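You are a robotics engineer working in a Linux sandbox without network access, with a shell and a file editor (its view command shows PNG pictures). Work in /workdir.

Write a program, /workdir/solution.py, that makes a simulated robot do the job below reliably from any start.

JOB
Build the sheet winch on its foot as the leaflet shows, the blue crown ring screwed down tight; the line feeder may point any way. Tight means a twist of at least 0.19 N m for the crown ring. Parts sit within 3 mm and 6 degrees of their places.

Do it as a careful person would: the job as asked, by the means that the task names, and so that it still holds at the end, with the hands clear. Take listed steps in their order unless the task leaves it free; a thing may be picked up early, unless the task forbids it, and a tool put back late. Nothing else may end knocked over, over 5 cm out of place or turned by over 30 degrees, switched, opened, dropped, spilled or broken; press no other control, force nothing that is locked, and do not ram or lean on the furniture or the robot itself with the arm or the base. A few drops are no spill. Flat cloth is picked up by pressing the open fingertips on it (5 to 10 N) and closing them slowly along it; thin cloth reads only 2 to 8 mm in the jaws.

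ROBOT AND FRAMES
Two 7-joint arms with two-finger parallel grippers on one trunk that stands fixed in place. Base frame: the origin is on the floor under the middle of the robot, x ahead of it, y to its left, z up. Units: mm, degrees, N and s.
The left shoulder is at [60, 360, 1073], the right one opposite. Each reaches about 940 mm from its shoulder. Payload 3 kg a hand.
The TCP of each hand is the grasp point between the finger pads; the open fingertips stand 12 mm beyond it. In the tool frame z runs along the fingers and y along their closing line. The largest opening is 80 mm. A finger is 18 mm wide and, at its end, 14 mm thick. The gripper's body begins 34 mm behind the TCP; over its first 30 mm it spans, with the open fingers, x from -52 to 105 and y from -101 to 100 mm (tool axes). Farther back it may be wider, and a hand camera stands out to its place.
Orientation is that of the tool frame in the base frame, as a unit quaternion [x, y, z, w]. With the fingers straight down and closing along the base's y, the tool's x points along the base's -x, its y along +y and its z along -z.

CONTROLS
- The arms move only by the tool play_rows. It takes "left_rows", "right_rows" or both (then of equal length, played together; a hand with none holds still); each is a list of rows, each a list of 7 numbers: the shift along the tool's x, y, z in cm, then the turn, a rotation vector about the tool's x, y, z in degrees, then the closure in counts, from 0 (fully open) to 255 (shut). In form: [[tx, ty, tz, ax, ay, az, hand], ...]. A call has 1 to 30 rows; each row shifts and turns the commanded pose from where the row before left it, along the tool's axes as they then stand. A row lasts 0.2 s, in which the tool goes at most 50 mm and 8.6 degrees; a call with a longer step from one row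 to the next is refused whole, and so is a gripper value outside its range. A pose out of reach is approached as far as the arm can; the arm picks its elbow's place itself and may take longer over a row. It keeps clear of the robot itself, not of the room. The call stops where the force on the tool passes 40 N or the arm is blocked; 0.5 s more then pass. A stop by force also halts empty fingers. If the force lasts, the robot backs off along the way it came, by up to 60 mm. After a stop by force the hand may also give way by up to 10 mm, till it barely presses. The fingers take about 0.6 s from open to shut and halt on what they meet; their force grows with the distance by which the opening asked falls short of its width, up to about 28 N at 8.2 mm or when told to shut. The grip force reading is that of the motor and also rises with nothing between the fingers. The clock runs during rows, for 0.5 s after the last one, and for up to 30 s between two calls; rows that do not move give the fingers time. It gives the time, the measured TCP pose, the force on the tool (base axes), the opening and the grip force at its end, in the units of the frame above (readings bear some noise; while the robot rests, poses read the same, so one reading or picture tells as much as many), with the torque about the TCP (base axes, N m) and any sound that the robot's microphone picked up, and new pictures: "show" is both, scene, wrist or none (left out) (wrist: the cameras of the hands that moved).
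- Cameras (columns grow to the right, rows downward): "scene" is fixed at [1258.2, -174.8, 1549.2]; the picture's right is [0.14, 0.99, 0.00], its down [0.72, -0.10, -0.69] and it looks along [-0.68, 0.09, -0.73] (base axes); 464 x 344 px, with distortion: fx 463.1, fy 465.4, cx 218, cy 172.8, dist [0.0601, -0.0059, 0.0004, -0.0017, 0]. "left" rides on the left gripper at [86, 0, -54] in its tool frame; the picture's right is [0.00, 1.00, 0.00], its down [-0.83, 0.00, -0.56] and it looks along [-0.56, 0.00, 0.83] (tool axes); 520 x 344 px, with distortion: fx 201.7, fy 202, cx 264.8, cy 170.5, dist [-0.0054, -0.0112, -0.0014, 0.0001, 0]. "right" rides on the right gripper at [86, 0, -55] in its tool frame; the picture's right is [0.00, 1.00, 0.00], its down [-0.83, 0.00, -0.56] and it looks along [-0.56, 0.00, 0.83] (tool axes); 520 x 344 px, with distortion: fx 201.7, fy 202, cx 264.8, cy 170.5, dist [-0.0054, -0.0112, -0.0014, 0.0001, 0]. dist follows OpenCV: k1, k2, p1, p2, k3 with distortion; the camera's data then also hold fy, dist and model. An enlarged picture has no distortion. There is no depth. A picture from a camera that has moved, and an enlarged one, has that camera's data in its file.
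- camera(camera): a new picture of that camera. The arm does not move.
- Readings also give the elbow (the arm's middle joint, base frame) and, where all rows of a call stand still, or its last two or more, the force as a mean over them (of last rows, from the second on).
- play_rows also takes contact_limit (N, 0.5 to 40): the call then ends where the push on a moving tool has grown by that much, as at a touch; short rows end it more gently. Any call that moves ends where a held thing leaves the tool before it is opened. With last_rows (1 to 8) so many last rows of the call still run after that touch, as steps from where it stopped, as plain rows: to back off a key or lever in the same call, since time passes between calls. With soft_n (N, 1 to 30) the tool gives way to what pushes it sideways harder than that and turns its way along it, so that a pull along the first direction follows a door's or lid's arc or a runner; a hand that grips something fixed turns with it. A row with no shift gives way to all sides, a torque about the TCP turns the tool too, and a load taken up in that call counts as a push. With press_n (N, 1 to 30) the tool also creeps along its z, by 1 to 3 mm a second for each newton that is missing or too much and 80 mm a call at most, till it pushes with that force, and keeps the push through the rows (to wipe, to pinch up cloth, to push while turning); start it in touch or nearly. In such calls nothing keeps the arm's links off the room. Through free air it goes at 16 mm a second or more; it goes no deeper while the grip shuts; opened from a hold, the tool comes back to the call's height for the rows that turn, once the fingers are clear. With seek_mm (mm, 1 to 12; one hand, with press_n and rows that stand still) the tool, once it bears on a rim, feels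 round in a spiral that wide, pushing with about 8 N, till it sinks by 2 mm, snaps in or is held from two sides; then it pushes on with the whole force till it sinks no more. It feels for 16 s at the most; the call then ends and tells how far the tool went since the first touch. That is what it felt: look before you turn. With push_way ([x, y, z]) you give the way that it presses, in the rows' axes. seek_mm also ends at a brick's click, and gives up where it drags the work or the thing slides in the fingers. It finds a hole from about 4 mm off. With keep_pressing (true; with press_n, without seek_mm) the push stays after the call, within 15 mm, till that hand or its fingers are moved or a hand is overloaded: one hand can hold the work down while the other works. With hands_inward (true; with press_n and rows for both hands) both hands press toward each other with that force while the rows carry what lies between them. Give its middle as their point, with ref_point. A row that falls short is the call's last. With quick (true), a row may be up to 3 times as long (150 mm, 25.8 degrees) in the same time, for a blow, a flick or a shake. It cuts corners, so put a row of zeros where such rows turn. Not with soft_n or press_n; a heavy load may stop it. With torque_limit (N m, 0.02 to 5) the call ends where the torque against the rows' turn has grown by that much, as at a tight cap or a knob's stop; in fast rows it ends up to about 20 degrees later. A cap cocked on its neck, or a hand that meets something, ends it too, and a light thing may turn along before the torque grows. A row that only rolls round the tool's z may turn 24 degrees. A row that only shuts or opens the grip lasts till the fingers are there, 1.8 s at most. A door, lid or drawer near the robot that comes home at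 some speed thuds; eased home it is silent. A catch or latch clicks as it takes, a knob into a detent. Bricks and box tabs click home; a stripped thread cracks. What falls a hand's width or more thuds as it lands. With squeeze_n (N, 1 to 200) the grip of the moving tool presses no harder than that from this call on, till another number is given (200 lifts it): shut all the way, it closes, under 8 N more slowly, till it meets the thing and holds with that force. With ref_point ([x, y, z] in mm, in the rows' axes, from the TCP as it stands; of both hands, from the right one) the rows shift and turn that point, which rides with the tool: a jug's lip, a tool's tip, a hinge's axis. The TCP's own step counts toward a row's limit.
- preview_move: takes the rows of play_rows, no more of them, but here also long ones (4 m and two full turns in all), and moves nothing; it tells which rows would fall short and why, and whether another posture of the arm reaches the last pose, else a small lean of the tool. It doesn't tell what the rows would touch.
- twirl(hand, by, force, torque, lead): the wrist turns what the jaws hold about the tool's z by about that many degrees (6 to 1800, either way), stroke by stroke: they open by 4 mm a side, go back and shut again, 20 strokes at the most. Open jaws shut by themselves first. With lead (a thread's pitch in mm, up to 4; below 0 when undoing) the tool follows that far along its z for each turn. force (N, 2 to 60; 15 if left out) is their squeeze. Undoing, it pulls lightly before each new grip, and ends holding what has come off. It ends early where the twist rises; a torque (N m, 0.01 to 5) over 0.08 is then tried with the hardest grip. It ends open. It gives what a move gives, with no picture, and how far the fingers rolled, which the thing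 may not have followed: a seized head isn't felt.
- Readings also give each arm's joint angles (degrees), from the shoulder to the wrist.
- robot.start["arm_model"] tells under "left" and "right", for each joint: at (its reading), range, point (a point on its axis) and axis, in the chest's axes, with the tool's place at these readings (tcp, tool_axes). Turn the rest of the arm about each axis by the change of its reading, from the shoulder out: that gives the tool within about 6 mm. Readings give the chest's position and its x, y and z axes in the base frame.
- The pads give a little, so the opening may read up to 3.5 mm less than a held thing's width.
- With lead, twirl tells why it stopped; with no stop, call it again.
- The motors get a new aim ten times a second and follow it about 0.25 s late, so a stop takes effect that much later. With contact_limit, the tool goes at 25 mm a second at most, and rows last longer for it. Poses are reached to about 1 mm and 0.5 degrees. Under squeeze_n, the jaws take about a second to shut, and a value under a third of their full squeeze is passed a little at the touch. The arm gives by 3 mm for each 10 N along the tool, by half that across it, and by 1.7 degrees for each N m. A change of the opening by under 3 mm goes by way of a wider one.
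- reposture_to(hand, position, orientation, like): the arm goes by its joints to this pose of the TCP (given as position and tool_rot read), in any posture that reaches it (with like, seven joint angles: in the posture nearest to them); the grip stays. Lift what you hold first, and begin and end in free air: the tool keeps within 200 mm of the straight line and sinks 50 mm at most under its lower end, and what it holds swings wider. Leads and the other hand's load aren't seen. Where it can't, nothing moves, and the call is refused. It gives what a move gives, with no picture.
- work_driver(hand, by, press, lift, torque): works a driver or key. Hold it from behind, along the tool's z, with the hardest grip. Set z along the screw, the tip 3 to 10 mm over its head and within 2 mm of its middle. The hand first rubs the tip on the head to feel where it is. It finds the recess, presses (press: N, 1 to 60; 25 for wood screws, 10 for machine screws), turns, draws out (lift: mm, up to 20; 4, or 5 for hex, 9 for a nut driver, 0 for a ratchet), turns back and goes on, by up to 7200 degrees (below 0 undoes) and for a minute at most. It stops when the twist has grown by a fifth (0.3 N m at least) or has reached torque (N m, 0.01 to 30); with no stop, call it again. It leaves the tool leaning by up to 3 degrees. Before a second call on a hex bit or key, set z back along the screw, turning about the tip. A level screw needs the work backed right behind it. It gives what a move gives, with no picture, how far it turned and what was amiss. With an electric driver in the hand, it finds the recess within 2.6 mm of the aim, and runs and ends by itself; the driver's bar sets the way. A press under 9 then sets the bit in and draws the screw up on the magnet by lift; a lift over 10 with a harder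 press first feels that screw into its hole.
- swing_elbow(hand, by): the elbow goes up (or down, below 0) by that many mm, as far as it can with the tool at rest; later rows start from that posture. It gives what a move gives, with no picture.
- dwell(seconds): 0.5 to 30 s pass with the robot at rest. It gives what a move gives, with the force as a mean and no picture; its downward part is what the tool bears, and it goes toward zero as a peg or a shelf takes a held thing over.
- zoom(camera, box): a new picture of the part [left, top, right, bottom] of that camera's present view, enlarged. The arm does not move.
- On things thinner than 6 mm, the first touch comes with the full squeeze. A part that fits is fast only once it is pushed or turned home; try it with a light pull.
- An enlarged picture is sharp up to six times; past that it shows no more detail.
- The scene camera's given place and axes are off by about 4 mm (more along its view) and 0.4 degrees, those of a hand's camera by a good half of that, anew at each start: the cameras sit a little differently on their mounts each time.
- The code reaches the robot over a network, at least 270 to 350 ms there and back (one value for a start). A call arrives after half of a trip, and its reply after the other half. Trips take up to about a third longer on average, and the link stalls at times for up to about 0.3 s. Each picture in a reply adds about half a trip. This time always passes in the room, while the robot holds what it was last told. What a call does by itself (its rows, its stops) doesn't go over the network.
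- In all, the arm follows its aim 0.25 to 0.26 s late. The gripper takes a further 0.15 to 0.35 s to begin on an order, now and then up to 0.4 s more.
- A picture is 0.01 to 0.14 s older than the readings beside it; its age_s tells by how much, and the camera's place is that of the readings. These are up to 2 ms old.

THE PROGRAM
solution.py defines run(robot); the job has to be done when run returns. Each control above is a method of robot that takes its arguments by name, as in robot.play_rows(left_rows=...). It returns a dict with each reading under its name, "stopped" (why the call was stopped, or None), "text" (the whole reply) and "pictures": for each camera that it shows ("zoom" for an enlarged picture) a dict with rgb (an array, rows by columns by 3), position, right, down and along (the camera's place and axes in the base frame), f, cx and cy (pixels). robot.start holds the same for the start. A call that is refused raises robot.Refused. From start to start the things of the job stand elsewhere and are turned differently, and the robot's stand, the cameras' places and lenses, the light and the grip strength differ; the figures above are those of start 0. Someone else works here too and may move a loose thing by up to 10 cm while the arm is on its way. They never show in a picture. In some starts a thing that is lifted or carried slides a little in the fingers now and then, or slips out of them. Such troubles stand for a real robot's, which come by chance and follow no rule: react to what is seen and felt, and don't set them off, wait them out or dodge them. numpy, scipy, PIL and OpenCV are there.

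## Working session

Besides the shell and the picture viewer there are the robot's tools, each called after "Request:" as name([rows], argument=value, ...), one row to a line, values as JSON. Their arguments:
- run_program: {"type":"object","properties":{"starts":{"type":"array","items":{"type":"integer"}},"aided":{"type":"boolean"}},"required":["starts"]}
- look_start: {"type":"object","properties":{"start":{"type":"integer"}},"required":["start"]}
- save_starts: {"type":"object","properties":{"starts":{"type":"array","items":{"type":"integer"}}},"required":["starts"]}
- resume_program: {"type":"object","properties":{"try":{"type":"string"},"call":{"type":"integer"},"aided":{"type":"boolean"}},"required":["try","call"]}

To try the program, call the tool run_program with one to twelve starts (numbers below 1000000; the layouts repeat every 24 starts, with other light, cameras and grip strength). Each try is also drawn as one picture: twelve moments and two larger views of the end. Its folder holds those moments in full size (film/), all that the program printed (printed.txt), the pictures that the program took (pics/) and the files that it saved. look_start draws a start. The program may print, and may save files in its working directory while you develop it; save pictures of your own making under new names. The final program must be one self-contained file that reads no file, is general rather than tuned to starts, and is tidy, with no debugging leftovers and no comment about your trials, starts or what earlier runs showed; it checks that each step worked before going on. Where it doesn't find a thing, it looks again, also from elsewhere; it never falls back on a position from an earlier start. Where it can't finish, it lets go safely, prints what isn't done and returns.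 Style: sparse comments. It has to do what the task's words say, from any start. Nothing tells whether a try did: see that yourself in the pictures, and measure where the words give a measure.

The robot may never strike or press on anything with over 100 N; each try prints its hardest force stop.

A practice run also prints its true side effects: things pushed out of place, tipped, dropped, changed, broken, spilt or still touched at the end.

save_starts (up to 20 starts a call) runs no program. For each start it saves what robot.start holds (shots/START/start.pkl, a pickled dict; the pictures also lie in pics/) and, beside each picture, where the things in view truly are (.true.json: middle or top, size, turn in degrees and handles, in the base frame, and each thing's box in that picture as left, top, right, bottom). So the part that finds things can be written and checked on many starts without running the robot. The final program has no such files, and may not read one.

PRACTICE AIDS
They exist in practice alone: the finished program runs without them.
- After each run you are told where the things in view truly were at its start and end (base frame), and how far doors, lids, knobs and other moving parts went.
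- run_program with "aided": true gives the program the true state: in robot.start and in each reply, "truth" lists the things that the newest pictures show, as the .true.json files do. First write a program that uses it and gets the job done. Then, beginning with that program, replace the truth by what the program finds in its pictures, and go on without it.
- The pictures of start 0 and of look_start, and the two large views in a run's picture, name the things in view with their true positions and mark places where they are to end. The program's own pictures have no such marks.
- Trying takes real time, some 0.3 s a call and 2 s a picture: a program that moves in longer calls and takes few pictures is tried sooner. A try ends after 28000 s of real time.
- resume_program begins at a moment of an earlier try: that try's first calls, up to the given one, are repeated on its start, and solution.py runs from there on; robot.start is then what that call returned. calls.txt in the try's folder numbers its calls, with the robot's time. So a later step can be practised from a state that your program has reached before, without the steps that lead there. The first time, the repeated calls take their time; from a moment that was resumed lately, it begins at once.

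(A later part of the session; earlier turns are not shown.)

Request:
run_program(starts=[156,157,158,159,160,161,162,163,164,165,166,167])

```text
start 156: the program ran to its end; ended at 818 s after 391 calls; force stops 0; side effects: none; picture: runs/036_start156/film.png
truly, at the start (base frame, mm): gear pin middle [508.0, 170.0, 738.0], turned 31.0 degrees; winch gear middle [460.0, -138.0, 732.0], turned 89.0 degrees; roller cage middle [324.0, -101.0, 736.0], turned 20.0 degrees; gear pin middle [724.0, -162.0, 738.0], turned -57.0 degrees; winch gear middle [449.0, -25.0, 732.0], turned -17.0 degrees; roller cage middle [328.0, 35.0, 736.0], turned -169.0 degrees; thrust ring middle [427.0, 166.0, 729.0], turned 161.0 degrees; bearing spacer middle [573.0, 211.0, 730.0], turned -85.0 degrees; winch drum middle [768.0, 133.0, 765.0], turned 49.0 degrees; tailing jaw middle [839.0, -27.0, 739.0], turned -100.0 degrees; line feeder middle [487.0, 96.0, 730.0], turned -114.0 degrees; drive shaft middle [620.0, -95.0, 799.0], turned 7.0 degrees; crown ring middle [810.0, -127.0, 734.0], turned -103.0 degrees; leaflet middle [650.0, 368.0, 858.0], turned 5.0 degrees; winch parts block middle [610.0, -96.0, 748.0], turned 7.0 degrees
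truly, at the end (base frame, mm): gear pin middle [573.0, 50.0, 750.0], turned 74.0 degrees; winch gear middle [647.0, 49.0, 754.0], turned -178.0 degrees; gear pin middle [647.0, 50.0, 750.0], turned -99.0 degrees; winch gear middle [573.0, 50.0, 754.0], turned -146.0 degrees; thrust ring middle [610.0, 50.0, 770.0], turned 166.0 degrees; bearing spacer middle [610.0, 50.0, 801.0], turned -170.0 degrees; winch drum middle [611.0, 49.0, 789.0], turned 85.0 degrees; tailing jaw middle [610.0, 50.0, 842.0], turned -100.0 degrees; line feeder middle [605.0, 38.0, 849.0], turned -113.0 degrees; drive shaft middle [610.0, 50.0, 817.0], turned 4.0 degrees; crown ring middle [610.0, 50.0, 875.0], turned -79.0 degrees

start 157: the program ran to its end; ended at 780 s after 384 calls; force stops 0; side effects: none; picture: runs/036_start157/film.png
truly, at the start (base frame, mm): gear pin middle [317.0, -64.0, 738.0], turned 34.0 degrees; winch gear middle [366.0, 98.0, 732.0], turned -170.0 degrees; roller cage middle [442.0, -4.0, 736.0], turned 6.0 degrees; gear pin middle [471.0, 38.0, 738.0], turned -1.0 degrees; winch gear middle [375.0, -135.0, 732.0], turned 142.0 degrees; roller cage middle [445.0, 90.0, 736.0], turned -50.0 degrees; thrust ring middle [531.0, 195.0, 729.0], turned 145.0 degrees; bearing spacer middle [341.0, 180.0, 730.0], turned 107.0 degrees; winch drum middle [815.0, 118.0, 765.0], turned 105.0 degrees; tailing jaw middle [797.0, -42.0, 739.0], turned -85.0 degrees; line feeder middle [464.0, -104.0, 739.0], turned 159.0 degrees; drive shaft middle [558.0, -116.0, 799.0], turned -17.0 degrees; crown ring middle [881.0, -132.0, 734.0], turned 53.0 degrees; leaflet middle [501.0, 369.0, 858.0], turned -1.0 degrees; winch parts block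 middle [549.0, -113.0, 748.0], turned -17.0 degrees
truly, at the end (base frame, mm): winch gear middle [647.0, 51.0, 754.0], turned 149.0 degrees; roller cage middle [610.0, 51.0, 817.0], turned 0.0 degrees; gear pin middle [573.0, 50.0, 750.0], turned -75.0 degrees; winch gear middle [574.0, 51.0, 754.0], turned -86.0 degrees; roller cage middle [610.0, 51.0, 785.0], turned -43.0 degrees; thrust ring middle [610.0, 51.0, 770.0], turned 165.0 degrees; winch drum middle [610.0, 50.0, 789.0], turned -159.0 degrees; tailing jaw middle [610.0, 51.0, 842.0], turned -85.0 degrees; line feeder middle [598.0, 56.0, 849.0], turned 156.0 degrees; drive shaft middle [609.0, 50.0, 817.0], turned -17.0 degrees; crown ring middle [610.0, 50.0, 875.0], turned 46.0 degrees

start 158: the program ran to its end; ended at 830 s after 391 calls; force stops 0; side effects: none; picture: runs/036_start158/film.png
truly, at the start (base frame, mm): gear pin middle [614.0, -116.0, 738.0], turned -7.0 degrees; winch gear middle [448.0, -58.0, 732.0], turned -123.0 degrees; roller cage middle [511.0, 160.0, 736.0], turned 84.0 degrees; gear pin middle [613.0, 265.0, 738.0], turned -165.0 degrees; winch gear middle [361.0, -86.0, 732.0], turned -176.0 degrees; roller cage middle [435.0, 244.0, 736.0], turned 112.0 degrees; thrust ring middle [438.0, 24.0, 729.0], turned -40.0 degrees; bearing spacer middle [565.0, 234.0, 730.0], turned 81.0 degrees; winch drum middle [883.0, 182.0, 765.0], turned -84.0 degrees; tailing jaw middle [841.0, 25.0, 739.0], turned 160.0 degrees; line feeder middle [727.0, 247.0, 730.0], turned -5.0 degrees; drive shaft middle [647.0, -45.0, 799.0], turned -6.0 degrees; crown ring middle [814.0, -69.0, 734.0], turned -171.0 degrees; leaflet middle [668.0, 421.0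, 858.0], turned -3.0 degrees; winch parts block middle [637.0, -44.0, 748.0], turned -6.0 degrees
truly, at the end (base frame, mm): gear pin middle [623.0, 100.0, 750.0], turned 33.0 degrees; winch gear middle [623.0, 100.0, 754.0], turned 144.0 degrees; roller cage middle [660.0, 101.0, 817.0], turned 114.0 degrees; winch gear middle [696.0, 101.0, 754.0], turned -83.0 degrees; roller cage middle [659.0, 101.0, 785.0], turned 106.0 degrees; thrust ring middle [660.0, 101.0, 770.0], turned -68.0 degrees; bearing spacer middle [660.0, 100.0, 801.0], turned 147.0 degrees; winch drum middle [659.0, 101.0, 789.0], turned -90.0 degrees; tailing jaw middle [660.0, 100.0, 842.0], turned 160.0 degrees; line feeder middle [673.0, 97.0, 849.0], turned -12.0 degrees; drive shaft middle [659.0, 100.0, 817.0], turned -44.0 degrees; crown ring middle [660.0, 100.0, 875.0], turned -163.0 degrees

start 159: the program ran to its end; ended at 1061 s after 521 calls; force stops 0; side effects: none; picture: runs/036_start159/film.png
truly, at the start (base frame, mm): gear pin middle [751.0, -142.0, 738.0], turned 22.0 degrees; winch gear middle [567.0, 163.0, 732.0], turned -127.0 degrees; roller cage middle [714.0, 131.0, 736.0], turned 117.0 degrees; gear pin middle [829.0, -143.0, 738.0], turned 98.0 degrees; winch gear middle [616.0, 259.0, 732.0], turned -60.0 degrees; roller cage middle [690.0, 275.0, 736.0], turned -42.0 degrees; thrust ring middle [787.0, 182.0, 729.0], turned 75.0 degrees; bearing spacer middle [880.0, 157.0, 730.0], turned 82.0 degrees; winch drum middle [842.0, -236.0, 765.0], turned -82.0 degrees; tailing jaw middle [673.0, -256.0, 739.0], turned 3.0 degrees; line feeder middle [833.0, 52.0, 736.0], turned 50.0 degrees; drive shaft middle [593.0,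 -3.0, 799.0], turned -90.0 degrees; crown ring middle [581.0, -244.0, 734.0], turned -64.0 degrees; housing nut middle [590.0, -490.0, 739.0], turned -90.0 degrees; pump housing middle [702.0, -385.0, 753.0], turned -90.0 degrees; housing nut middle [590.0, -560.0, 739.0], turned -90.0 degrees
truly, at the end (base frame, mm): gear pin middle [750.0, -48.0, 751.0], turned -32.0 degrees; winch gear middle [749.0, 27.0, 754.0], turned -97.0 degrees; roller cage middle [750.0, -11.0, 817.0], turned 61.0 degrees; winch gear middle [750.0, -48.0, 754.0], turned 138.0 degrees; roller cage middle [750.0, -11.0, 785.0], turned -78.0 degrees; thrust ring middle [750.0, -11.0, 770.0], turned -95.0 degrees; bearing spacer middle [749.0, -10.0, 801.0], turned 82.0 degrees; winch drum middle [749.0, -11.0, 789.0], turned -82.0 degrees; tailing jaw middle [750.0, -11.0, 842.0], turned 9.0 degrees; line feeder middle [737.0, -9.0, 849.0], turned 174.0 degrees; drive shaft middle [749.0, -10.0, 817.0], turned -157.0 degrees; crown ring middle [750.0, -10.0, 875.0], turned -69.0 degrees

start 160: the program ran to its end; ended at 948 s after 550 calls; force stops 0; side effects: none; picture: runs/036_start160/film.png
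truly, at the start (base frame, mm): gear pin middle [586.0, 219.0, 738.0], turned 96.0 degrees; winch gear middle [461.0, 227.0, 732.0], turned 164.0 degrees; roller cage middle [366.0, 71.0, 736.0], turned -93.0 degrees; gear pin middle [729.0, 34.0, 738.0], turned -171.0 degrees; winch gear middle [466.0, 146.0, 732.0], turned -133.0 degrees; roller cage middle [374.0, -53.0, 736.0], turned -100.0 degrees; thrust ring middle [373.0, 191.0, 729.0], turned -105.0 degrees; bearing spacer middle [631.0, 240.0, 730.0], turned 170.0 degrees; winch drum middle [820.0, 79.0, 765.0], turned 2.0 degrees; tailing jaw middle [875.0, -79.0, 739.0], turned -174.0 degrees; line feeder middle [721.0, -68.0, 739.0], turned 128.0 degrees; drive shaft middle [607.0, -36.0, 799.0], turned 2.0 degrees; crown ring middle [761.0, -47.0, 734.0], turned -154.0 degrees; leaflet middle [657.0, 420.0, 858.0], turned -2.0 degrees; winch parts block middle [597.0, -36.0, 748.0], turned 2.0 degrees
truly, at the end (base frame, mm): gear pin middle [573.0, 100.0, 750.0], turned 60.0 degrees; winch gear middle [461.0, 227.0, 732.0], turned 164.0 degrees; roller cage middle [366.0, 71.0, 736.0], turned -93.0 degrees; gear pin middle [643.0, 109.0, 752.0], turned -134.0 degrees; winch gear middle [466.0, 146.0, 732.0], turned -133.0 degrees; roller cage middle [374.0, -53.0, 736.0], turned -100.0 degrees; thrust ring middle [373.0, 191.0, 729.0], turned -105.0 degrees; bearing spacer middle [631.0, 240.0, 730.0], turned 170.0 degrees; winch drum middle [820.0, 79.0, 765.0], turned 2.0 degrees; tailing jaw middle [875.0, -79.0, 739.0], turned -174.0 degrees; line feeder middle [721.0, -68.0, 739.0], turned 128.0 degrees; drive shaft middle [607.0, -36.0, 799.0], turned 2.0 degrees; crown ring middle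 [761.0, -47.0, 734.0], turned -154.0 degrees
Not done: gear pin, gear, gear, thrust ring, roller cage, bearing spacer, roller cage, drum, tailing jaw, line feeder, drive shaft, crown ring, tightening the crown ring. Last trouble: the fingers met something on their way to the gear pin

start 161: the program ran to its end; ended at 1021 s after 523 calls; force stops 0; side effects: none; picture: runs/036_start161/film.png
truly, at the start (base frame, mm): gear pin middle [510.0, 103.0, 738.0], turned 175.0 degrees; winch gear middle [468.0, -44.0, 732.0], turned 178.0 degrees; roller cage middle [369.0, 154.0, 736.0], turned 132.0 degrees; gear pin middle [505.0, 33.0, 738.0], turned -82.0 degrees; winch gear middle [459.0, 34.0, 732.0], turned 167.0 degrees; roller cage middle [345.0, 53.0, 736.0], turned 44.0 degrees; thrust ring middle [607.0, 201.0, 729.0], turned -149.0 degrees; bearing spacer middle [489.0, 211.0, 730.0], turned 36.0 degrees; winch drum middle [809.0, 116.0, 765.0], turned 75.0 degrees; tailing jaw middle [854.0, -38.0, 739.0], turned -106.0 degrees; line feeder middle [603.0, -49.0, 744.0], turned -63.0 degrees; drive shaft middle [669.0, -100.0, 799.0], turned 12.0 degrees; crown ring middle [873.0, -135.0, 734.0], turned 144.0 degrees; leaflet middle [596.0, 367.0, 858.0], turned 1.0 degrees; winch parts block middle [659.0, -102.0, 748.0], turned 12.0 degrees
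truly, at the end (base frame, mm): gear pin middle [647.0, 50.0, 750.0], turned -56.0 degrees; winch gear middle [574.0, 51.0, 754.0], turned 136.0 degrees; roller cage middle [609.0, 50.0, 785.0], turned 132.0 degrees; gear pin middle [573.0, 51.0, 750.0], turned -34.0 degrees; winch gear middle [648.0, 50.0, 754.0], turned 139.0 degrees; roller cage middle [609.0, 50.0, 817.0], turned 34.0 degrees; thrust ring middle [610.0, 51.0, 770.0], turned -142.0 degrees; bearing spacer middle [610.0, 50.0, 801.0], turned 35.0 degrees; winch drum middle [609.0, 50.0, 789.0], turned 80.0 degrees; tailing jaw middle [611.0, 50.0, 842.0], turned -106.0 degrees; line feeder middle [622.0, 56.0, 849.0], turned 26.0 degrees; drive shaft middle [610.0, 50.0, 817.0], turned 13.0 degrees; crown ring middle [610.0, 50.0, 875.0], turned 146.0 degrees

start 162: the program ran to its end; ended at 1251 s after 620 calls; force stops 0; side effects: none; picture: runs/036_start162/film.png
truly, at the start (base frame, mm): gear pin middle [659.0, 3.0, 738.0], turned 16.0 degrees; winch gear middle [766.0, 174.0, 732.0], turned 61.0 degrees; roller cage middle [678.0, 143.0, 736.0], turned 170.0 degrees; gear pin middle [610.0, -226.0, 738.0], turned -44.0 degrees; winch gear middle [566.0, 265.0, 732.0], turned -155.0 degrees; roller cage middle [677.0, 219.0, 736.0], turned -7.0 degrees; thrust ring middle [904.0, 229.0, 729.0], turned -8.0 degrees; bearing spacer middle [900.0, 303.0, 730.0], turned 74.0 degrees; winch drum middle [828.0, -221.0, 765.0], turned -26.0 degrees; tailing jaw middle [596.0, -146.0, 739.0], turned -108.0 degrees; line feeder middle [811.0, 82.0, 736.0], turned -68.0 degrees; drive shaft middle [576.0, 25.0, 799.0], turned -101.0 degrees; crown ring middle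 [691.0, -272.0, 734.0], turned -50.0 degrees; winch parts block middle [578.0, 35.0, 748.0], turned -101.0 degrees; housing nut middle [590.0, -490.0, 739.0], turned -90.0 degrees; pump housing middle [702.0, -385.0, 753.0], turned -90.0 degrees
truly, at the end (base frame, mm): gear pin middle [659.0, 3.0, 738.0], turned 16.0 degrees; winch gear middle [766.0, 174.0, 732.0], turned 61.0 degrees; roller cage middle [678.0, 143.0, 736.0], turned 170.0 degrees; gear pin middle [750.0, -43.0, 755.0], turned 11.0 degrees; winch gear middle [566.0, 265.0, 732.0], turned -155.0 degrees; roller cage middle [677.0, 219.0, 736.0], turned -7.0 degrees; thrust ring middle [904.0, 229.0, 729.0], turned -8.0 degrees; bearing spacer middle [900.0, 303.0, 730.0], turned 74.0 degrees; winch drum middle [828.0, -221.0, 765.0], turned -26.0 degrees; tailing jaw middle [596.0, -146.0, 739.0], turned -108.0 degrees; line feeder middle [599.0, 199.0, 730.0], turned -10.0 degrees; drive shaft middle [576.0, 25.0, 799.0], turned -101.0 degrees; crown ring middle [691.0, -272.0, 734.0], turned -50.0 degrees
Not done: gear pin, gear pin, gear, gear, thrust ring, roller cage, bearing spacer, roller cage, drum, tailing jaw, line feeder, drive shaft, crown ring, tightening the crown ring. Last trouble: no grip suits the gear pin

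start 163: the program ran to its end; ended at 922 s after 471 calls; force stops 0; side effects: none; picture: runs/036_start163/film.png
truly, at the start (base frame, mm): gear pin middle [326.0, 54.0, 738.0], turned 133.0 degrees; winch gear middle [390.0, 187.0, 732.0], turned 125.0 degrees; roller cage middle [627.0, 299.0, 736.0], turned 102.0 degrees; gear pin middle [317.0, 168.0, 738.0], turned 77.0 degrees; winch gear middle [441.0, 301.0, 732.0], turned -112.0 degrees; roller cage middle [411.0, 77.0, 736.0], turned -116.0 degrees; thrust ring middle [541.0, 318.0, 729.0], turned -157.0 degrees; bearing spacer middle [350.0, -63.0, 730.0], turned 61.0 degrees; winch drum middle [826.0, 237.0, 765.0], turned -69.0 degrees; tailing jaw middle [792.0, 81.0, 739.0], turned 23.0 degrees; line feeder middle [658.0, 139.0, 747.0], turned -64.0 degrees; drive shaft middle [542.0, 0.0, 799.0], turned 0.0 degrees; crown ring middle [823.0, -19.0, 734.0], turned 157.0 degrees; leaflet middle [574.0, 482.0, 858.0], turned 0.0 degrees; winch parts block middle [532.0, 0.0, 748.0], turned 0.0 degrees
truly, at the end (base frame, mm): gear pin middle [647.0, 150.0, 750.0], turned 91.0 degrees; winch gear middle [574.0, 150.0, 754.0], turned 31.0 degrees; roller cage middle [611.0, 150.0, 785.0], turned 97.0 degrees; gear pin middle [573.0, 150.0, 750.0], turned 20.0 degrees; winch gear middle [647.0, 150.0, 754.0], turned -76.0 degrees; roller cage middle [611.0, 150.0, 817.0], turned -120.0 degrees; thrust ring middle [610.0, 150.0, 770.0], turned -91.0 degrees; bearing spacer middle [611.0, 150.0, 801.0], turned 55.0 degrees; winch drum middle [611.0, 150.0, 789.0], turned 113.0 degrees; tailing jaw middle [609.0, 150.0, 842.0], turned 17.0 degrees; line feeder middle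 [598.0, 145.0, 849.0], turned -156.0 degrees; drive shaft middle [611.0, 150.0, 817.0], turned -8.0 degrees; crown ring middle [610.0, 150.0, 875.0], turned 158.0 degrees

start 164: the program ran to its end; ended at 1018 s after 513 calls; force stops 0; side effects: none; picture: runs/036_start164/film.png
truly, at the start (base frame, mm): gear pin middle [403.0, 200.0, 738.0], turned -115.0 degrees; winch gear middle [421.0, 49.0, 732.0], turned 63.0 degrees; roller cage middle [339.0, -25.0, 736.0], turned 15.0 degrees; gear pin middle [524.0, -65.0, 738.0], turned 83.0 degrees; winch gear middle [314.0, 44.0, 732.0], turned -169.0 degrees; roller cage middle [540.0, 173.0, 736.0], turned 62.0 degrees; thrust ring middle [447.0, 125.0, 729.0], turned 35.0 degrees; bearing spacer middle [638.0, 176.0, 730.0], turned -87.0 degrees; winch drum middle [821.0, 40.0, 765.0], turned 170.0 degrees; tailing jaw middle [897.0, -130.0, 739.0], turned 80.0 degrees; line feeder middle [686.0, 80.0, 754.0], turned 111.0 degrees; drive shaft middle [586.0, -124.0, 799.0], turned 2.0 degrees; crown ring middle [794.0, -102.0, 734.0], turned 17.0 degrees; winch parts block middle [576.0, -124.0, 748.0], turned 2.0 degrees; leaflet middle [620.0, 325.0, 858.0], turned -1.0 degrees
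truly, at the end (base frame, mm): winch gear middle [647.0, 51.0, 754.0], turned -29.0 degrees; roller cage middle [610.0, 50.0, 785.0], turned 10.0 degrees; gear pin middle [647.0, 51.0, 751.0], turned -78.0 degrees; winch gear middle [574.0, 50.0, 754.0], turned 34.0 degrees; roller cage middle [610.0, 50.0, 817.0], turned 68.0 degrees; thrust ring middle [610.0, 51.0, 770.0], turned 41.0 degrees; bearing spacer middle [610.0, 50.0, 801.0], turned -92.0 degrees; winch drum middle [611.0, 51.0, 789.0], turned 7.0 degrees; tailing jaw middle [610.0, 50.0, 842.0], turned 87.0 degrees; line feeder middle [605.0, 62.0, 849.0], turned 112.0 degrees; drive shaft middle [610.0, 49.0, 817.0], turned 6.0 degrees; crown ring middle [610.0, 50.0, 875.0], turned 52.0 degrees

start 165: the program ran to its end; ended at 844 s after 418 calls; force stops 0; side effects: none; picture: runs/036_start165/film.png
truly, at the start (base frame, mm): gear pin middle [410.0, 104.0, 738.0], turned -37.0 degrees; winch gear middle [469.0, -28.0, 732.0], turned -73.0 degrees; roller cage middle [679.0, 241.0, 736.0], turned -129.0 degrees; gear pin middle [466.0, -106.0, 738.0], turned -59.0 degrees; winch gear middle [509.0, 39.0, 732.0], turned 140.0 degrees; roller cage middle [379.0, -23.0, 736.0], turned -59.0 degrees; thrust ring middle [597.0, 240.0, 729.0], turned 70.0 degrees; bearing spacer middle [490.0, 144.0, 730.0], turned -59.0 degrees; winch drum middle [819.0, 209.0, 765.0], turned 99.0 degrees; tailing jaw middle [823.0, 58.0, 739.0], turned 165.0 degrees; line feeder middle [498.0, 141.0, 730.0], turned 162.0 degrees; drive shaft middle [662.0, -67.0, 799.0], turned 2.0 degrees; crown ring middle [822.0, -37.0, 734.0], turned 100.0 degrees; winch parts block middle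 [652.0, -68.0, 748.0], turned 2.0 degrees; leaflet middle [620.0, 400.0, 858.0], turned -2.0 degrees
truly, at the end (base frame, mm): gear pin middle [697.0, 100.0, 751.0], turned 50.0 degrees; winch gear middle [696.0, 100.0, 754.0], turned 107.0 degrees; roller cage middle [660.0, 99.0, 817.0], turned -165.0 degrees; gear pin middle [623.0, 100.0, 751.0], turned 3.0 degrees; winch gear middle [622.0, 100.0, 754.0], turned 52.0 degrees; roller cage middle [660.0, 99.0, 785.0], turned -65.0 degrees; thrust ring middle [660.0, 100.0, 770.0], turned -76.0 degrees; bearing spacer middle [660.0, 100.0, 801.0], turned -61.0 degrees; winch drum middle [660.0, 99.0, 789.0], turned 135.0 degrees; tailing jaw middle [660.0, 100.0, 842.0], turned 158.0 degrees; line feeder middle [647.0, 103.0, 849.0], turned 167.0 degrees; drive shaft middle [659.0, 100.0, 817.0], turned -36.0 degrees; crown ring middle [660.0, 100.0, 875.0], turned 101.0 degrees

start 166: the program ran to its end; ended at 1234 s after 656 calls; force stops 0; side effects: none; picture: runs/036_start166/film.png
truly, at the start (base frame, mm): gear pin middle [370.0, 247.0, 738.0], turned 98.0 degrees; winch gear middle [320.0, 13.0, 732.0], turned -175.0 degrees; roller cage middle [387.0, -38.0, 736.0], turned -57.0 degrees; gear pin middle [651.0, 192.0, 738.0], turned 40.0 degrees; winch gear middle [467.0, 63.0, 732.0], turned -29.0 degrees; roller cage middle [382.0, 117.0, 736.0], turned -145.0 degrees; thrust ring middle [552.0, 170.0, 729.0], turned 37.0 degrees; bearing spacer middle [459.0, 153.0, 730.0], turned -114.0 degrees; winch drum middle [802.0, 151.0, 765.0], turned -7.0 degrees; tailing jaw middle [834.0, -11.0, 739.0], turned -161.0 degrees; line feeder middle [472.0, -44.0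, 730.0], turned 86.0 degrees; drive shaft middle [635.0, -126.0, 799.0], turned 2.0 degrees; crown ring middle [901.0, -122.0, 734.0], turned 6.0 degrees; leaflet middle [643.0, 364.0, 858.0], turned -7.0 degrees; winch parts block middle [625.0, -127.0, 748.0], turned 2.0 degrees
truly, at the end (base frame, mm): gear pin middle [573.0, 50.0, 751.0], turned -170.0 degrees; winch gear middle [574.0, 50.0, 754.0], turned 95.0 degrees; roller cage middle [609.0, 50.0, 817.0], turned -62.0 degrees; gear pin middle [647.0, 50.0, 750.0], turned 37.0 degrees; winch gear middle [648.0, 51.0, 754.0], turned 60.0 degrees; roller cage middle [609.0, 50.0, 785.0], turned -150.0 degrees; thrust ring middle [610.0, 50.0, 770.0], turned 11.0 degrees; bearing spacer middle [609.0, 50.0, 801.0], turned -120.0 degrees; winch drum middle [609.0, 50.0, 789.0], turned 36.0 degrees; tailing jaw middle [610.0, 51.0, 842.0], turned -162.0 degrees; line feeder middle [611.0, 63.0, 849.0], turned 85.0 degrees; drive shaft middle [610.0, 51.0, 817.0], turned 0.0 degrees; crown ring middle [610.0, 50.0, 875.0], turned 7.0 degrees

start 167: the program ran to its end; ended at 805 s after 396 calls; force stops 0; side effects: none; picture: runs/036_start167/film.png
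truly, at the start (base frame, mm): gear pin middle [283.0, -63.0, 738.0], turned -32.0 degrees; winch gear middle [505.0, 153.0, 732.0], turned 21.0 degrees; roller cage middle [423.0, 180.0, 736.0], turned 61.0 degrees; gear pin middle [616.0, -41.0, 738.0], turned 134.0 degrees; winch gear middle [298.0, -151.0, 732.0], turned 56.0 degrees; roller cage middle [379.0, 86.0, 736.0], turned -50.0 degrees; thrust ring middle [414.0, -134.0, 729.0], turned -63.0 degrees; bearing spacer middle [378.0, -55.0, 730.0], turned 63.0 degrees; winch drum middle [770.0, 114.0, 765.0], turned -22.0 degrees; tailing jaw middle [615.0, 205.0, 739.0], turned -45.0 degrees; line feeder middle [460.0, -3.0, 730.0], turned -118.0 degrees; drive shaft middle [593.0, -129.0, 799.0], turned -9.0 degrees; crown ring middle [874.0, -102.0, 734.0], turned 2.0 degrees; leaflet middle [559.0, 387.0, 858.0], turned 1.0 degrees; winch parts block middle [583.0, -128.0, 748.0], turned -9.0 degrees
truly, at the end (base frame, mm): winch gear middle [648.0, 51.0, 754.0], turned -111.0 degrees; roller cage middle [610.0, 50.0, 785.0], turned 60.0 degrees; gear pin middle [647.0, 50.0, 750.0], turned -169.0 degrees; roller cage middle [610.0, 50.0, 817.0], turned -49.0 degrees; thrust ring middle [610.0, 50.0, 770.0], turned -63.0 degrees; bearing spacer middle [610.0, 50.0, 801.0], turned 63.0 degrees; winch drum middle [611.0, 49.0, 789.0], turned -70.0 degrees; tailing jaw middle [610.0, 51.0, 842.0], turned -51.0 degrees; line feeder middle [603.0, 39.0, 849.0], turned -120.0 degrees; drive shaft middle [609.0, 50.0, 817.0], turned -7.0 degrees; crown ring middle [610.0, 50.0, 875.0], turned 1.0 degrees
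```

```bash
cd /workdir; for s in 160 162; do echo == $s; cat runs/036_start$s/printed.txt; ls runs/036_start$s; ls runs/036_start$s/pics | wc -l; done; for s in 156 157 158 159 161 163 164 165 166 167; do echo == $s; cat runs/036_start$s/printed.txt; done
```

```text
== 160
Not done: gear pin, gear, gear, thrust ring, roller cage, bearing spacer, roller cage, drum, tailing jaw, line feeder, drive shaft, crown ring, tightening the crown ring. Last trouble: the fingers met something on their way to the gear pin
calls.txt
film
film.png
pics
printed.txt
solution.py
614
== 162
Not done: gear pin, gear pin, gear, gear, thrust ring, roller cage, bearing spacer, roller cage, drum, tailing jaw, line feeder, drive shaft, crown ring, tightening the crown ring. Last trouble: no grip suits the gear pin
calls.txt
film
film.png
pics
printed.txt
solution.py
726
== 156
== 157
== 158
== 159
== 161
== 163
== 164
== 165
== 166
== 167
```

```bash
cd /workdir; cat dev/p6_job.py
```

```text
# ---------------------------------------------------------------- the job

POST = Kind("post", [Tube(0, 13, 0, 148.2)], 13, 149)
POST_TOP, CROWN_HOME, LEAD, TWIST = 148.2, 141, 1.5, 0.3
# Each part with its seat in the foot's frame: the offset from the post and the height of its underside.
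STEPS = [(PIN, -37, 12), (PIN, 37, 12), (GEAR, -37, 22), (GEAR, 37, 22), (THRUST, 0, 41), (CAGE, 0, 49),
         (SPACER, 0, 71), (CAGE, 0, 81), (DRUM, 0, 24), (JAW, 0, 104), (FEEDER, 0, 131), (SHAFT, 0, 22),
         (CROWN, 0, 145)]


class Builder:
    def __init__(self, robot):
        self.robot = robot
        self.arms = [Arm(robot, "right"), Arm(robot, "left")]
        self.active = self.arms[0]
        self.foot = self.bench = None
        self.around, self.loose, self.built, self.tried = [], [], [], []
        self.first_pictures, self.first_things = {}, []
        self.handled = None
        self.tight = False

    def things(self, but=None):
        return [thing for thing in (self.foot, *self.around, *self.loose, *self.built) if thing and thing is not but]

    def inset(self, place):
        """How far a place lies within the part of the bench that the things first stood on."""
        if self.bench is None:
            return 320 - norm((place - self.foot.place)[:2])
        return cv2.pointPolygonTest(self.bench, tuple(place[:2]), True)

    def other(self, arm):
        return self.arms[arm is self.arms[0]]

    # -------- moving

    def park(self, arm):
        pose = tool_pose([360, -350 * arm.sign, 1290], [0, 0, 0])
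        if norm(arm.aim[:3, 3] - pose[:3, 3]) > 10:
            self.travel(arm, pose)

    def use(self, arm):
        self.park(self.other(arm))
        self.active = arm

    def travel(self, arm, goal):
        """Up, across and down, as high as the hand and its load need."""
        balls = hand_balls(round(max(arm.opening, 80 * (1 - arm.closure / 255))))
        if arm.held:
            balls = np.vstack([balls, np.pad(arm.held.rim(), ((0, 0), (0, 1)))])
        ways = []
        for height in range(900, 1250, 25):
            corners = raised(np.array([arm.aim, goal]), height)
            joints, room = arm.solve(corners)
            path = np.linspace(joints[0] + arm.joints - arm.solve(arm.aim[None])[0][0], joints[1], 50)
            centres = apply(arm.forward(path)[0], balls[:, :3])
            gap = min(gaps(centres, balls[:, 3], self.things(), 25).min(), centres[..., 2].min() - TABLE - 70,
                      link_gaps(arm, path, self.things(), 35).min() - 10)
            ways.append((gap - 100 * (room.min() < 0), corners, joints[1]))
            if ways[-1][0] >= 25:
                break
        _, corners, joints = max(ways, key=lambda way: way[0])
        arm.go(corners[0])
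        arm.swing(corners[1], joints)
        near = gaps(apply(np.linspace(corners[1], goal, 8), balls[:, :3]), balls[:, 3], self.things(), 9).min() < 7
        arm.go(goal, **({"contact_limit": 10} if near else {}))

    def face(self, arm, tool):
        """Goes to a place to look from, and takes the fingers out of the picture."""
        self.travel(arm, tool)
        if arm.closure:
            arm.fingers(80)

    def view(self, arm, thing, bearing, slope=30, distance=260, margin=20):
        """A picture of a thing from about this bearing (the hand's yaw) and slope from the vertical, or None."""
        angles = grid(circling(24), [0], np.arange(-20, 56, 8))
        tools = tool_pose(np.zeros(3), angles)
        cameras, things = tools @ CAMERA, self.things(thing)
        tools = raised(shifted(tools, thing.centre - distance * cameras[:, :3, 2] - cameras[:, :3, 3]), 925)
        costs = np.abs((angles[:, 0] - bearing + 180) % 360 - 180) / 15 + np.abs(180 - slant(cameras) - slope) / 4
        costs += reach_costs(arm, tools, things) + np.where(hand_gaps(tools, 80, things, 30) > 20, 0, np.inf)
        best = np.argsort(costs)[:25]
        costs = costs[best] + [25 * hidden(thing.face() + UP, (tool @ CAMERA)[:3, 3], things).mean() for tool in tools[best]]
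        if not np.isfinite(costs.min()):
            return None
        self.face(arm, tools[best[costs.argmin()]])
        return arm.look(thing.rim(), margin)

    # -------- finding

    def missing(self):
        """The kind of each part whose place is not known."""
        needed, known = [step[0] for step in STEPS], [thing.kind for thing in self.loose + self.built]
        return [kind for kind in PARTS for _ in range(needed.count(kind) - known.count(kind))]

    def look_over(self, shift):
        pictures = {}
        for arm in (self.active, self.other(self.active)):
            self.use(arm)
            for x, yaw, tilt in ((450, 0, 22), (610, 180 * arm.sign, 22), (780, 180 * arm.sign, 32)):
                tool = tool_pose(np.zeros(3), [yaw, 0, tilt])
                eye = (x + shift[0], -arm.sign * (140 + shift[1]), 1170)
                self.face(arm, shifted(tool, eye - (tool @ CAMERA)[:3, 3]))
                for left, top in product((65, 255), (0, 112)):
                    pictures[eye, left, top] = arm.picture([left, top, left + 200, top + 132])
        return pictures

    def survey(self):
        """Looks over the whole bench with both hand cameras, and from other places while something is missing."""
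        self.loose = [thing for thing in self.loose if thing is not self.handled]
        if self.handled and self.handled.kind in set(self.missing()) - {SHAFT}:
            self.loose += self.study(self.handled, 0.35)
        for shift in ((0, 0), (25, 70), (-25, -70)):
            taken = self.look_over(shift)
            pictures = list(taken.values())
            if not (all(arm.foot for arm in self.arms) or self.find_foot(pictures)):
                continue
            overhead = Overhead(pictures, self.foot.place, 540)
            self.around, self.loose = ([thing for thing in group if self.in_place(thing, pictures)]
                                       for group in (self.around, self.loose))
            if not self.find_surroundings(overhead):
                continue
            if SHAFT in self.missing():
                self.find_shaft(pictures)
            if taken.keys() == self.first_pictures.keys():
                self.find_moved([picture.news(self.first_pictures[key]) for key, picture in taken.items()])
            for kind in dict.fromkeys(self.missing()):
                self.find_upright(overhead, kind, 0.35 if kind is PIN and not any(shift) else 0.28)
            if not self.first_pictures:
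                self.first_pictures, self.first_things = taken, self.things()
                rims = np.vstack([thing.rim() for thing in self.things()])
                self.bench = cv2.convexHull(rims[rims[:, 2] < TABLE + 5, :2].astype(np.float32))
            if FEEDER in self.missing():
                self.find_feeder(pictures)
            if not self.missing():
                return
        if not self.first_pictures:
            raise Lost("the foot, the leaflet or the parts block is not in sight")

    def in_place(self, thing, pictures):
        others = self.things(thing)
        seen = refine(thing, pictures, [0.7, 0.7, 0, 0, 0, 0], others, rounds=5)
        return seen.match > 0.28 and off_colour(seen, pictures, others) < 0.15

    def find_foot(self, pictures):
        """Finds the foot, and measures it closely with each hand camera, which it also serves to calibrate."""
        found = Overhead(pictures, (650, 0), 520).find(FOOT, standing(np.arange(0, 180, 3)), 4, [])
        if not found:
            return False
        self.foot = found[0]
        for arm in (self.active, self.other(self.active)):
            self.use(arm)
            views, fingers = [], []
            for bearing, slope, opening in ((0, 38, 80), (70, 30, 50), (130, 22, 24), (195, 5, 80)):
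                views += filter(None, [self.view(arm, self.foot, bearing * arm.sign, slope, 380, 0)])
                if opening < 80:
                    arm.fingers(opening)
                    fingers.append(arm.look(apply(arm.pose, Pads(opening).lines[:, :3]), 8, 6))
            foot = calibrate(arm, self.foot, views, fingers)
            if foot.match < 0.35:
                return False
            arm.foot = foot
        self.foot = self.active.foot
        return True

    def fixture(self, kind):
        return next((thing for thing in self.around if thing.kind is kind), None)

    def find_surroundings(self, overhead):
        def facing(guess):
            to_foot, to_robot = apply(inverse(guess.pose), np.array([self.foot.place, [0, 0, TABLE]]))[:, 1]
            return -400 < to_foot < -100 and to_robot < 0

        yaw = rotation_vector(self.foot.pose[:3, :3])[2]
        for kind, yaws, match, plausible in ((LEAFLET, yaw + grid([0, 180], np.arange(-12, 13, 1.5)).sum(1), 0.4, facing),
                                             (BLOCK, circling(120), 0.3, bool),
                                             (PUMP, [0], 0.2, lambda guess: norm(guess.place - self.foot.place) > 300)):
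            if not self.fixture(kind):
                found = [fit for fit in overhead.find(kind, standing(yaws), 8, self.things(), plausible) if fit.match > match]
                self.around += found[:1] or [thing for thing in self.first_things if thing.kind is kind]
        return self.fixture(LEAFLET) and self.fixture(BLOCK)

    def find_shaft(self, pictures):
        """Looks for the shaft in its hole in the parts block."""
        guess = Thing(SHAFT, self.fixture(BLOCK).pose @ frame([10, 0, 4]))
        seen = refine(guess, pictures, [1, 1, 0, 0, 0, 0], self.things(), rounds=6)
        if seen.match < 0.36:
            views = self.views(guess)
            seen = refine(guess, views, [1.5, 1.5, 0, 0, 0, 0], self.things())
        self.loose += [seen] * (seen.match > 0.3)

    def find_upright(self, overhead, kind, match):
        """Adds the parts of a kind that lie as they were laid out. All that is not plain to see gets a close look."""
        count = self.missing().count(kind) * (kind is not SHAFT)
        if not count:
            return
        guesses = overhead.find(kind, RING_RESTS if kind is FEEDER else standing(), count + 3 + 6 * (kind is PIN), self.things(),
                                lambda guess: self.inset(guess.place) > -130)[:count + 3]
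        sure = [guess for guess in guesses[:count] if guess.match > 0.36 and kind is not FEEDER and not self.first_pictures]
        self.loose += sure
        studied = []
        for guess in guesses:
            if len(sure) + sum(part.match > 0.42 for part in studied) < count and not clashes(guess, sure + studied):
                studied += self.study(guess, match)
        self.loose += sorted(studied, key=lambda part: -part.match)[:count - len(sure)]

    def spots(self, heights, beyond_bench):
        """Places where a part may lie: on the bench, and higher up on the things."""
        steps = np.arange(-450, 451, 6)
        spots = grid(steps, steps, heights) + self.foot.place
        near = np.min([thing.distance(spots, 20) for thing in self.things() if thing.kind is not LEAFLET], axis=0) < 20
        spots = spots[near | (spots[:, 2] < TABLE + 20)]
        return spots[[self.inset(spot) > -beyond_bench for spot in spots]]

    def find_feeder(self, pictures):
        """Looks for the feeder, however it lies, where the pictures show more than the known things."""
        pictures = [picture.without([picture.hand, *self.things()]) for picture in pictures]
        spots = self.spots([12, 42], 60)
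        merits = clutter(spots, pictures)
        for _ in range(3):
            spot = spots[merits.argmax()]
            merits[norm((spots - spot)[:, :2]) < 35] = 0
            found = hunt(FEEDER, spot, self.views(Thing(SPOT, frame(spot)), 60), pictures, self.things())
            self.loose += self.study(found, 0.3) if found else []
            if FEEDER not in self.missing():
                return

    def find_moved(self, news):
        """Looks for missing parts, however they lie, where the bench has changed since it was first seen."""
        spots = self.spots([12, 42, 70, 98, 126, 154], 130)
        for _ in range(6):
            if not self.missing():
                return
            news = [picture.without([thing for thing in self.things() if thing not in self.first_things]) for picture in news]
            merits = newness(spots, news)
            spot = spots[np.argmax(merits * np.where(spots[:, 2] < TABLE + 20, 1, 0.7))]
            if merits.max() < 0.04:
                return
            spots = spots[norm(spots - spot) > 35]
            views = self.views(Thing(SPOT, frame(spot)), 15 + max(np.hypot(kind.radius, kind.height / 2) for kind in self.missing()))
            fits = filter(None, (hunt(kind, spot, views, news, self.things()) for kind in set(self.missing())))
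            self.loose += sorted(fits, key=lambda fit: fit.match)[-1:]

    def views(self, thing, margin=30):
        """Close views from three sides."""
        arm = min(self.arms, key=lambda arm: norm(arm.shoulder - thing.place) - 100 * (arm is self.active))
        self.use(arm)
        return list(filter(None, (self.view(arm, thing, bearing * arm.sign, 28, 260, margin) for bearing in (20, 110, 200))))

    def study(self, guess, match=0.27):
        """Measures a part's whole pose from close by. Returns a list that holds it, or is empty if it is not there."""
        views, others = self.views(guess), self.things()
        seen = (fit_feeder if guess.kind is FEEDER else fit_round)(guess, views, others)
        return [seen] if seen.match > match and off_colour(seen, views, others) < 0.15 and not buried(seen, others) else []

    # -------- handling

    def take(self, part, pick):
        arm, grip, others = pick.arm, pick.grip, self.things(part)
        self.use(arm)
        self.tried.append(pick)
        self.handled = part
        posed, tool = Thing(part.kind, pick.pose), pick.tool
        way = unit(UP - tool[2, 1] * tool[:3, 1])
        depth = np.clip((posed.rim() @ way).max() - tool[:3, 3] @ way + 14, 10, 45)
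        arm.fingers(grip.opening)
        self.travel(arm, shifted(tool, (depth + 22) * way))
        picture = arm.look(posed.rim())
        # A single view of a thin, shiny part on its side tells less than the three that it was found in.
        trust = {PIN: 0.15, SHAFT: 0.15, FEEDER: 0.3}.get(part.kind, 1) if part.lying else 1
        spread = [2, 2, 0.7, 1.5, 1.5, 1.5] if part.kind is FEEDER else [2, 2, 0, 0, 0, yaw_spread(posed) / 3]
        seen = refine(posed, [picture], trust * np.array(spread), others)
        if seen.match - off_colour(seen, [picture], others) < 0.2:
            raise Trouble(f"the {part.kind.name} is not where it was")
        tool = seen.pose @ grip.tool
        for gap in (depth + 4, 5, 0):
            if arm.creep(shifted(tool, gap * way), 6) and (gap or norm((arm.pose - tool)[:3, 3]) > 2.5):
                raise Trouble(f"the fingers met something on their way to the {part.kind.name}")
< truncated lines 280-314 >
...rop,) = goal.costs(arm, arm.held.kind, [arm.grip()], self.things(), 1.5 if goal.entry else 5)
            if np.isinf(costs).all():
                raise Trouble(f"the {arm.held.kind.name} cannot reach its place as it is held")
            pose = goal.poses[costs.argmin()]
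            over = shifted(pose @ arm.grip().tool, (goal.entry + 18) * UP)
            if norm((over - arm.pose)[:3, 3]) > 15 or np.abs(over - arm.pose)[:3, :3].max() > 0.15:
                self.travel(arm, over)
            if self.look_in_hand(arm) < 4:
                return pose, drop
        raise Trouble(f"the {arm.held.kind.name} is not as it was between the fingers")

    def release(self, arm):
        arm.held = None
        arm.expect(arm.fingers(arm.opening + 10))
        arm.go(shifted(arm.aim, 40 * UP))

    def lower(self, arm, pose, entry, drop):
        """Lowers the held part along its guide; if it catches, lifts it again and returns False."""
        tool, aim = pose @ arm.grip().tool, drop or -5

        def height():
            return (arm.pose @ arm.held.pose)[2, 3] - pose[2, 3]

        stopped = (arm.creep(shifted(tool, (entry + 9) * UP), 6) or arm.creep(shifted(tool, (entry + 3) * UP), 6)
                   or arm.creep(shifted(tool, aim * UP), 8, 2.7))
        if stopped and arm.opening > 5 and max(entry - 4, drop + 3) < height() < entry + 4:
            arm.play([arm.aim] * 3, press_n=5 if drop else 9, seek_mm=4, push_way=(-UP @ arm.pose[:3, :3]).tolist())
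            if drop + 2 < height() < entry - 3:
                arm.creep(shifted(arm.pose, (aim - height()) * UP), 8, 2.7)
        if arm.opening < 5:
            raise Trouble(f"the {arm.held.kind.name} slipped out")
        # A shaft that binds deep in its bore rights itself and slides home once it is let go.
        if height() < (50 if arm.held.kind is SHAFT else drop + np.clip(entry / 2, 2.5, 4.5)):
            return True
        arm.expect(arm.move(shifted(arm.pose, (entry + 18 - height()) * UP), 8))
        return False

    def insert(self, arm, goal):
        for _ in range(3):
            pose, drop = self.hover(arm, goal)
            if self.lower(arm, pose, goal.entry, drop):
                self.release(arm)
                return pose
        raise Trouble(f"the {arm.held.kind.name} does not go into its place")

    def set_down(self, arm, pose):
        """Lowers the held part over this pose until it touches, and lets go."""
        tool = pose @ arm.grip().tool
        if not arm.creep(shifted(tool, 6 * UP), 4):
            arm.creep(shifted(tool, -6 * UP), 3, 2.7)
        self.release(arm)

    def free_spots(self, rests, part):
        """These poses of a part, moved to roomy spots of bare bench that both arms reach well."""
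        spots = apply(self.foot.pose, grid(np.arange(-300, 301, 10), np.arange(-300, 301, 10), [0]))
        room = np.min([[self.inset(spot) + 10 for spot in spots],
                       *(thing.distance(spots + 5 * UP, 130) for thing in self.things(part))], axis=0)
        room -= norm(Thing(part.kind, rests[0]).rim()[:, :2]).max()
        merit = np.where(room > 5, np.minimum(room, 40) - 0.08 * norm(spots[:, :2] - [500, 0]), -np.inf)
        poses = []
        while len(poses) < 4 * len(rests) and np.isfinite(merit.max()):
            spot = spots[merit.argmax()]
            merit[norm(spots - spot) < 70] = -np.inf
            poses.extend(shifted(rests, spot * [1, 1, 0]))
        return np.array(poses)

    def routes(self, part, goal_for, instead_of=None, cramped=False):
        things = self.things(instead_of or part)
        options = [pick for arm in self.arms for pick in picks(arm, part, things, self.tried, cramped)]
        return routes(options, part.kind, goal_for, things)

    def routes_aside(self, part, rests, instead_of=None, cramped=False):
        goal = Goal(self.free_spots(rests, instead_of or part))
        return self.routes(part, lambda arm: goal, instead_of, cramped) if len(goal.poses) else []

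    def plan_aside(self, part, wanted):
        """A pick and a pose on bare bench for a part. A `wanted` one goes where it can be taken onward, if it can."""
        ways = rests_aside(part.kind)
        for cramped in (False, True):
            fallback = None
            for index, rests in enumerate(ways):
                for _, pick, pose in self.routes_aside(part, rests, None, cramped)[:24:3]:
                    moved = Thing(part.kind, pose)
                    if (not wanted or self.routes(moved, self.seat, part)
                            or any(self.routes_aside(moved, handier, part) for handier in ways[:index])):
                        return pick, pose
                    fallback = fallback or (pick, pose)
            if fallback:
                return fallback
        return None

    def set_aside(self, part, wanted=False):
        """Moves a part to bare bench. Returns whether there was a way."""
        plan = self.plan_aside(part, wanted)
        if not plan:
            return False
        pick, pose = plan
        self.take(part, pick)
        centre = frame(Thing(part.kind, pose).centre)
        pose, _ = self.hover(pick.arm, Goal(centre @ turn("z", np.array([0.0, -10, 10])) @ inverse(centre) @ pose))
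        self.set_down(pick.arm, pose)
        seen = self.study(Thing(part.kind, pose))
        if not seen:
            raise Trouble(f"the {part.kind.name} is not where it was set down")
        self.loose += seen
        return True

    # -------- building

    def seat(self, arm):
        """The goal of the next part, as this arm sees the foot."""
        kind, x, z = STEPS[len(self.built)]
        poses = arm.foot.pose @ frame([x, 0, z]) @ (FINE_SPINS if x else SPINS)
        return Goal(poses, {PIN: 22, GEAR: 39}.get(kind, POST_TOP) - z, None if x else Thing(POST, arm.foot.pose))

    def seated(self, part, but=None):
        """Looks whether a part sits in this pose, from other sides too if it does not seem so."""
        arm, others = self.active, self.things(but)
        bearing = arm.angles(arm.aim)[0]
        for side in (0, 100, -100):
            for view in filter(None, [self.view(arm, part, bearing + side, 45, 220)]):
                seen = refine(part, [view], [0.25, 0.25, 2, 0, 0, 3 * (part.kind is FEEDER)], others, part.pose)
                # The top of a bare pin and the rim of the flange can pass for the circles of a gear.
                there = seen.match > 0.24 and shows_teeth(seen, view, others) if part.kind is GEAR else seen.match > 0.32
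                if there and abs(seen.place[2] - part.place[2]) < 2.5 and off_colour(seen, [view], others) < 0.2:
                    return True
        return False

    def advance(self):
        """Fits the next part, or else moves what stands in the way of that."""
        kind = STEPS[len(self.built)][0]
        parts = [thing for thing in self.loose if thing.kind is kind]
        if not parts:
            for feeder in self.loose:
                if feeder.kind is FEEDER and not self.tried and self.set_aside(feeder):
                    break
            raise Lost(f"the {kind.name} is not in sight")
        on_foot = [thing for thing in self.loose if self.foot.distance(thing.rim() * [1, 1, 0] + (TABLE + 6) * UP, 1).min() < -3]
        parts = [part for part in parts if part in on_foot] or parts
        seat = self.seat(self.active).poses[0]
        for part in parts:
            if norm(part.place - seat[:3, 3]) < 2.5 and slant(part.pose) < 6:
                self.loose.remove(part)
                return self.count_in(part)
        for thing in self.loose:
            on_part = any(covers(thing, part) and not covers(part, thing) for part in parts)
            if thing not in parts and (on_part or thing in on_foot):
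                return self.make_way(thing, wanted=False)
        plans = ([(*route, part) for part in parts for route in self.routes(part, self.seat)[:1]]
                 or [(*route, part) for part in parts for route in self.routes(part, self.seat, cramped=True)[:1]])
        if not plans:
            return self.make_way(parts[0], wanted=True)
        _, pick, _, part = min(plans, key=lambda plan: plan[0])
        self.take(part, pick)
        part = Thing(kind, self.insert(pick.arm, self.seat(pick.arm)))
        if not self.seated(part):
            raise Trouble(f"the {kind.name} does not sit in its place")
        self.count_in(part)

    def count_in(self, part):
        self.built.append(part)
        self.tried.clear()

    def make_way(self, part, wanted):
        """Lays a part where it is handier, or else moves a neighbour that hems it in, or else pushes it clear."""
        if self.set_aside(part, wanted):
            return
        gaps_to = {thing: thing.distance(part.rim(), 99).min() for thing in self.loose if thing.kind is not SHAFT}
        near = [thing for thing in sorted(gaps_to, key=gaps_to.get) if thing is not part and gaps_to[thing] < 80]
        rest = [thing for thing in self.things(part) if thing not in near]
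        if any(picks(arm, part, rest, [], True) for arm in self.arms) and any(map(self.set_aside, near)):
            return
        self.handled = part
        self.shove(part)
        raise Trouble(f"no grip suits the {part.kind.name}")

    def shove(self, part):
        """Pushes a part with the fingertips: to where it can be taken, or else toward the robot and away from the post."""
        def cost(way):
            end = (part.centre + way[2])[:2]
            repeats = sum(norm((way[0].tool - earlier.tool)[:3, 3]) < 12 for earlier in self.tried)
            return way[0].cost + 60 * repeats + 0.5 * norm(end - [450, 0]) - min(norm(end - self.foot.place[:2]), 170)

        def frees(way):
            moved = Thing(part.kind, shifted(part.pose, way[2]))
            return any(picks(arm, moved, things, [], False) for arm in self.arms)

        things = self.things(part)
        ways = sorted((way for arm in self.arms for way in shoves(arm, part, things)
                       if self.inset(part.centre + way[2]) > min(self.inset(part.centre), 0)), key=cost)
        if not ways:
            return
        pick, shift, _ = next(filter(frees, ways[:20]), ways[0])
        arm = pick.arm
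        self.tried.append(pick)
        self.use(arm)
        arm.fingers(0)
        self.travel(arm, shifted(pick.tool, 40 * UP))
        self.loose.remove(part)
        if not arm.creep(shifted(pick.tool, 4 * UP), 6):
            arm.creep(pick.tool, 4)
            arm.creep(shifted(arm.pose, shift), 8)
        arm.go(shifted(arm.aim, 40 * UP))

    def twirl(self, height, **options):
        """Turns the crown ring, which sits at this height on the post. Returns the robot's reply."""
        grip = GRIPS[CROWN][1]
        seats = {arm: arm.foot.pose @ frame(height * UP) @ SPINS for arm in self.arms}
        costs = {arm: stand_costs(arm, seats[arm], [grip], self.things(self.built[-1])) for arm in self.arms}
        arm = min(self.arms, key=lambda arm: costs[arm].min() - 5 * (arm is self.active))
        tool = seats[arm][costs[arm].argmin()] @ grip.tool
        self.use(arm)
        arm.fingers(grip.opening + 6)
        self.travel(arm, shifted(tool, 35 * UP))
        for gap in (20, 5, 0):
            arm.expect(arm.creep(shifted(tool, gap * UP), 6))
        reply = arm.read(self.robot.twirl(hand=arm.side, lead=LEAD * np.sign(options["by"]), **options))
        arm.aim = arm.pose
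        arm.fingers(72)
        arm.go(shifted(arm.aim, 40 * UP))
        return reply

    def tighten(self):
        """Screws the crown ring down, sees that it is home, and then that it takes the twist without turning."""
        home = Thing(CROWN, self.active.foot.pose @ frame(CROWN_HOME * UP))
        self.twirl(STEPS[-1][2] - 1, by=1400, torque=TWIST)
        if not self.seated(home, self.built[-1]):
            self.twirl(CROWN_HOME + 2, by=-1200)
            raise Trouble("the crown ring does not run down its thread")
        for _ in range(4):
            reply = self.twirl(CROWN_HOME, by=360, torque=TWIST)
            if "torque asked for" in (reply["stopped"] or "") and abs(reply["fingers rolled"]) < 30:
                self.tight = True
                return
        raise Trouble("the crown ring does not get tight")

    def free_hand(self):
        """Sets down what the hand still holds, on bare bench or else where it came from."""
        arm = self.active
        arm.aim = arm.pose
        arm.play([arm.aim] * 3)
        if arm.held and arm.opening > 5:
            part = Thing(arm.held.kind, arm.pose @ arm.held.pose)
            as_held = shifted(part.pose, np.r_[-part.centre[:2], TABLE - part.rim()[:, 2].min()])
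            pose = self.tried[-1].pose
            for rests in (*rests_aside(part.kind), turn("z", circling(18)) @ as_held):
                poses = self.free_spots(rests, part)
                costs = stand_costs(arm, poses, [arm.grip()], self.things()) if len(poses) else np.array(np.inf)
                if np.isfinite(costs.min()):
                    pose = poses[costs.argmin()]
                    break
            self.travel(arm, shifted(pose @ arm.grip().tool, 30 * UP))
            self.look_in_hand(arm)
            self.set_down(arm, pose)
        arm.held = None

    def recover(self):
        """Frees the hand, sees whether the part has got into its seat after all, and looks over the bench."""
        self.free_hand()
        if len(self.built) < len(STEPS):
            kind = STEPS[len(self.built)][0]
            astray = self.tried and self.handled.kind is kind and self.handled not in self.loose
            if astray and norm((self.active.pose[:3, 3] - self.foot.place)[:2]) < 200:
                part = Thing(kind, self.seat(self.active).poses[0])
                if kind is FEEDER:
                    self.loose += self.study(part, 0.35)
                elif self.seated(part):
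                    self.count_in(part)
            self.survey()

    def run(self):
        trouble, tries = Trouble("nothing has been seen yet"), 0
        while not self.tight and tries < 10:
            count = len(self.built)
            try:
                if trouble:
                    self.recover()
                trouble = self.advance() if len(self.built) < len(STEPS) else self.tighten()
            except (Trouble, self.robot.Refused) as error:
                trouble = error
            tries = 0 if len(self.built) > count else tries + (4 if isinstance(trouble, Lost) else 1)
        for last in (self.free_hand, *(partial(self.park, arm) for arm in self.arms)):
            try:
                last()
            except (Trouble, self.robot.Refused) as error:
                print("While clearing the hands:", error)
        if not self.tight:
            left = [kind.name for kind, _, _ in STEPS[len(self.built):]]
            print(f"Not done: {', '.join(left + ['tightening the crown ring'])}. Last trouble: {trouble}")


def run(robot):
    Builder(robot).run()
```

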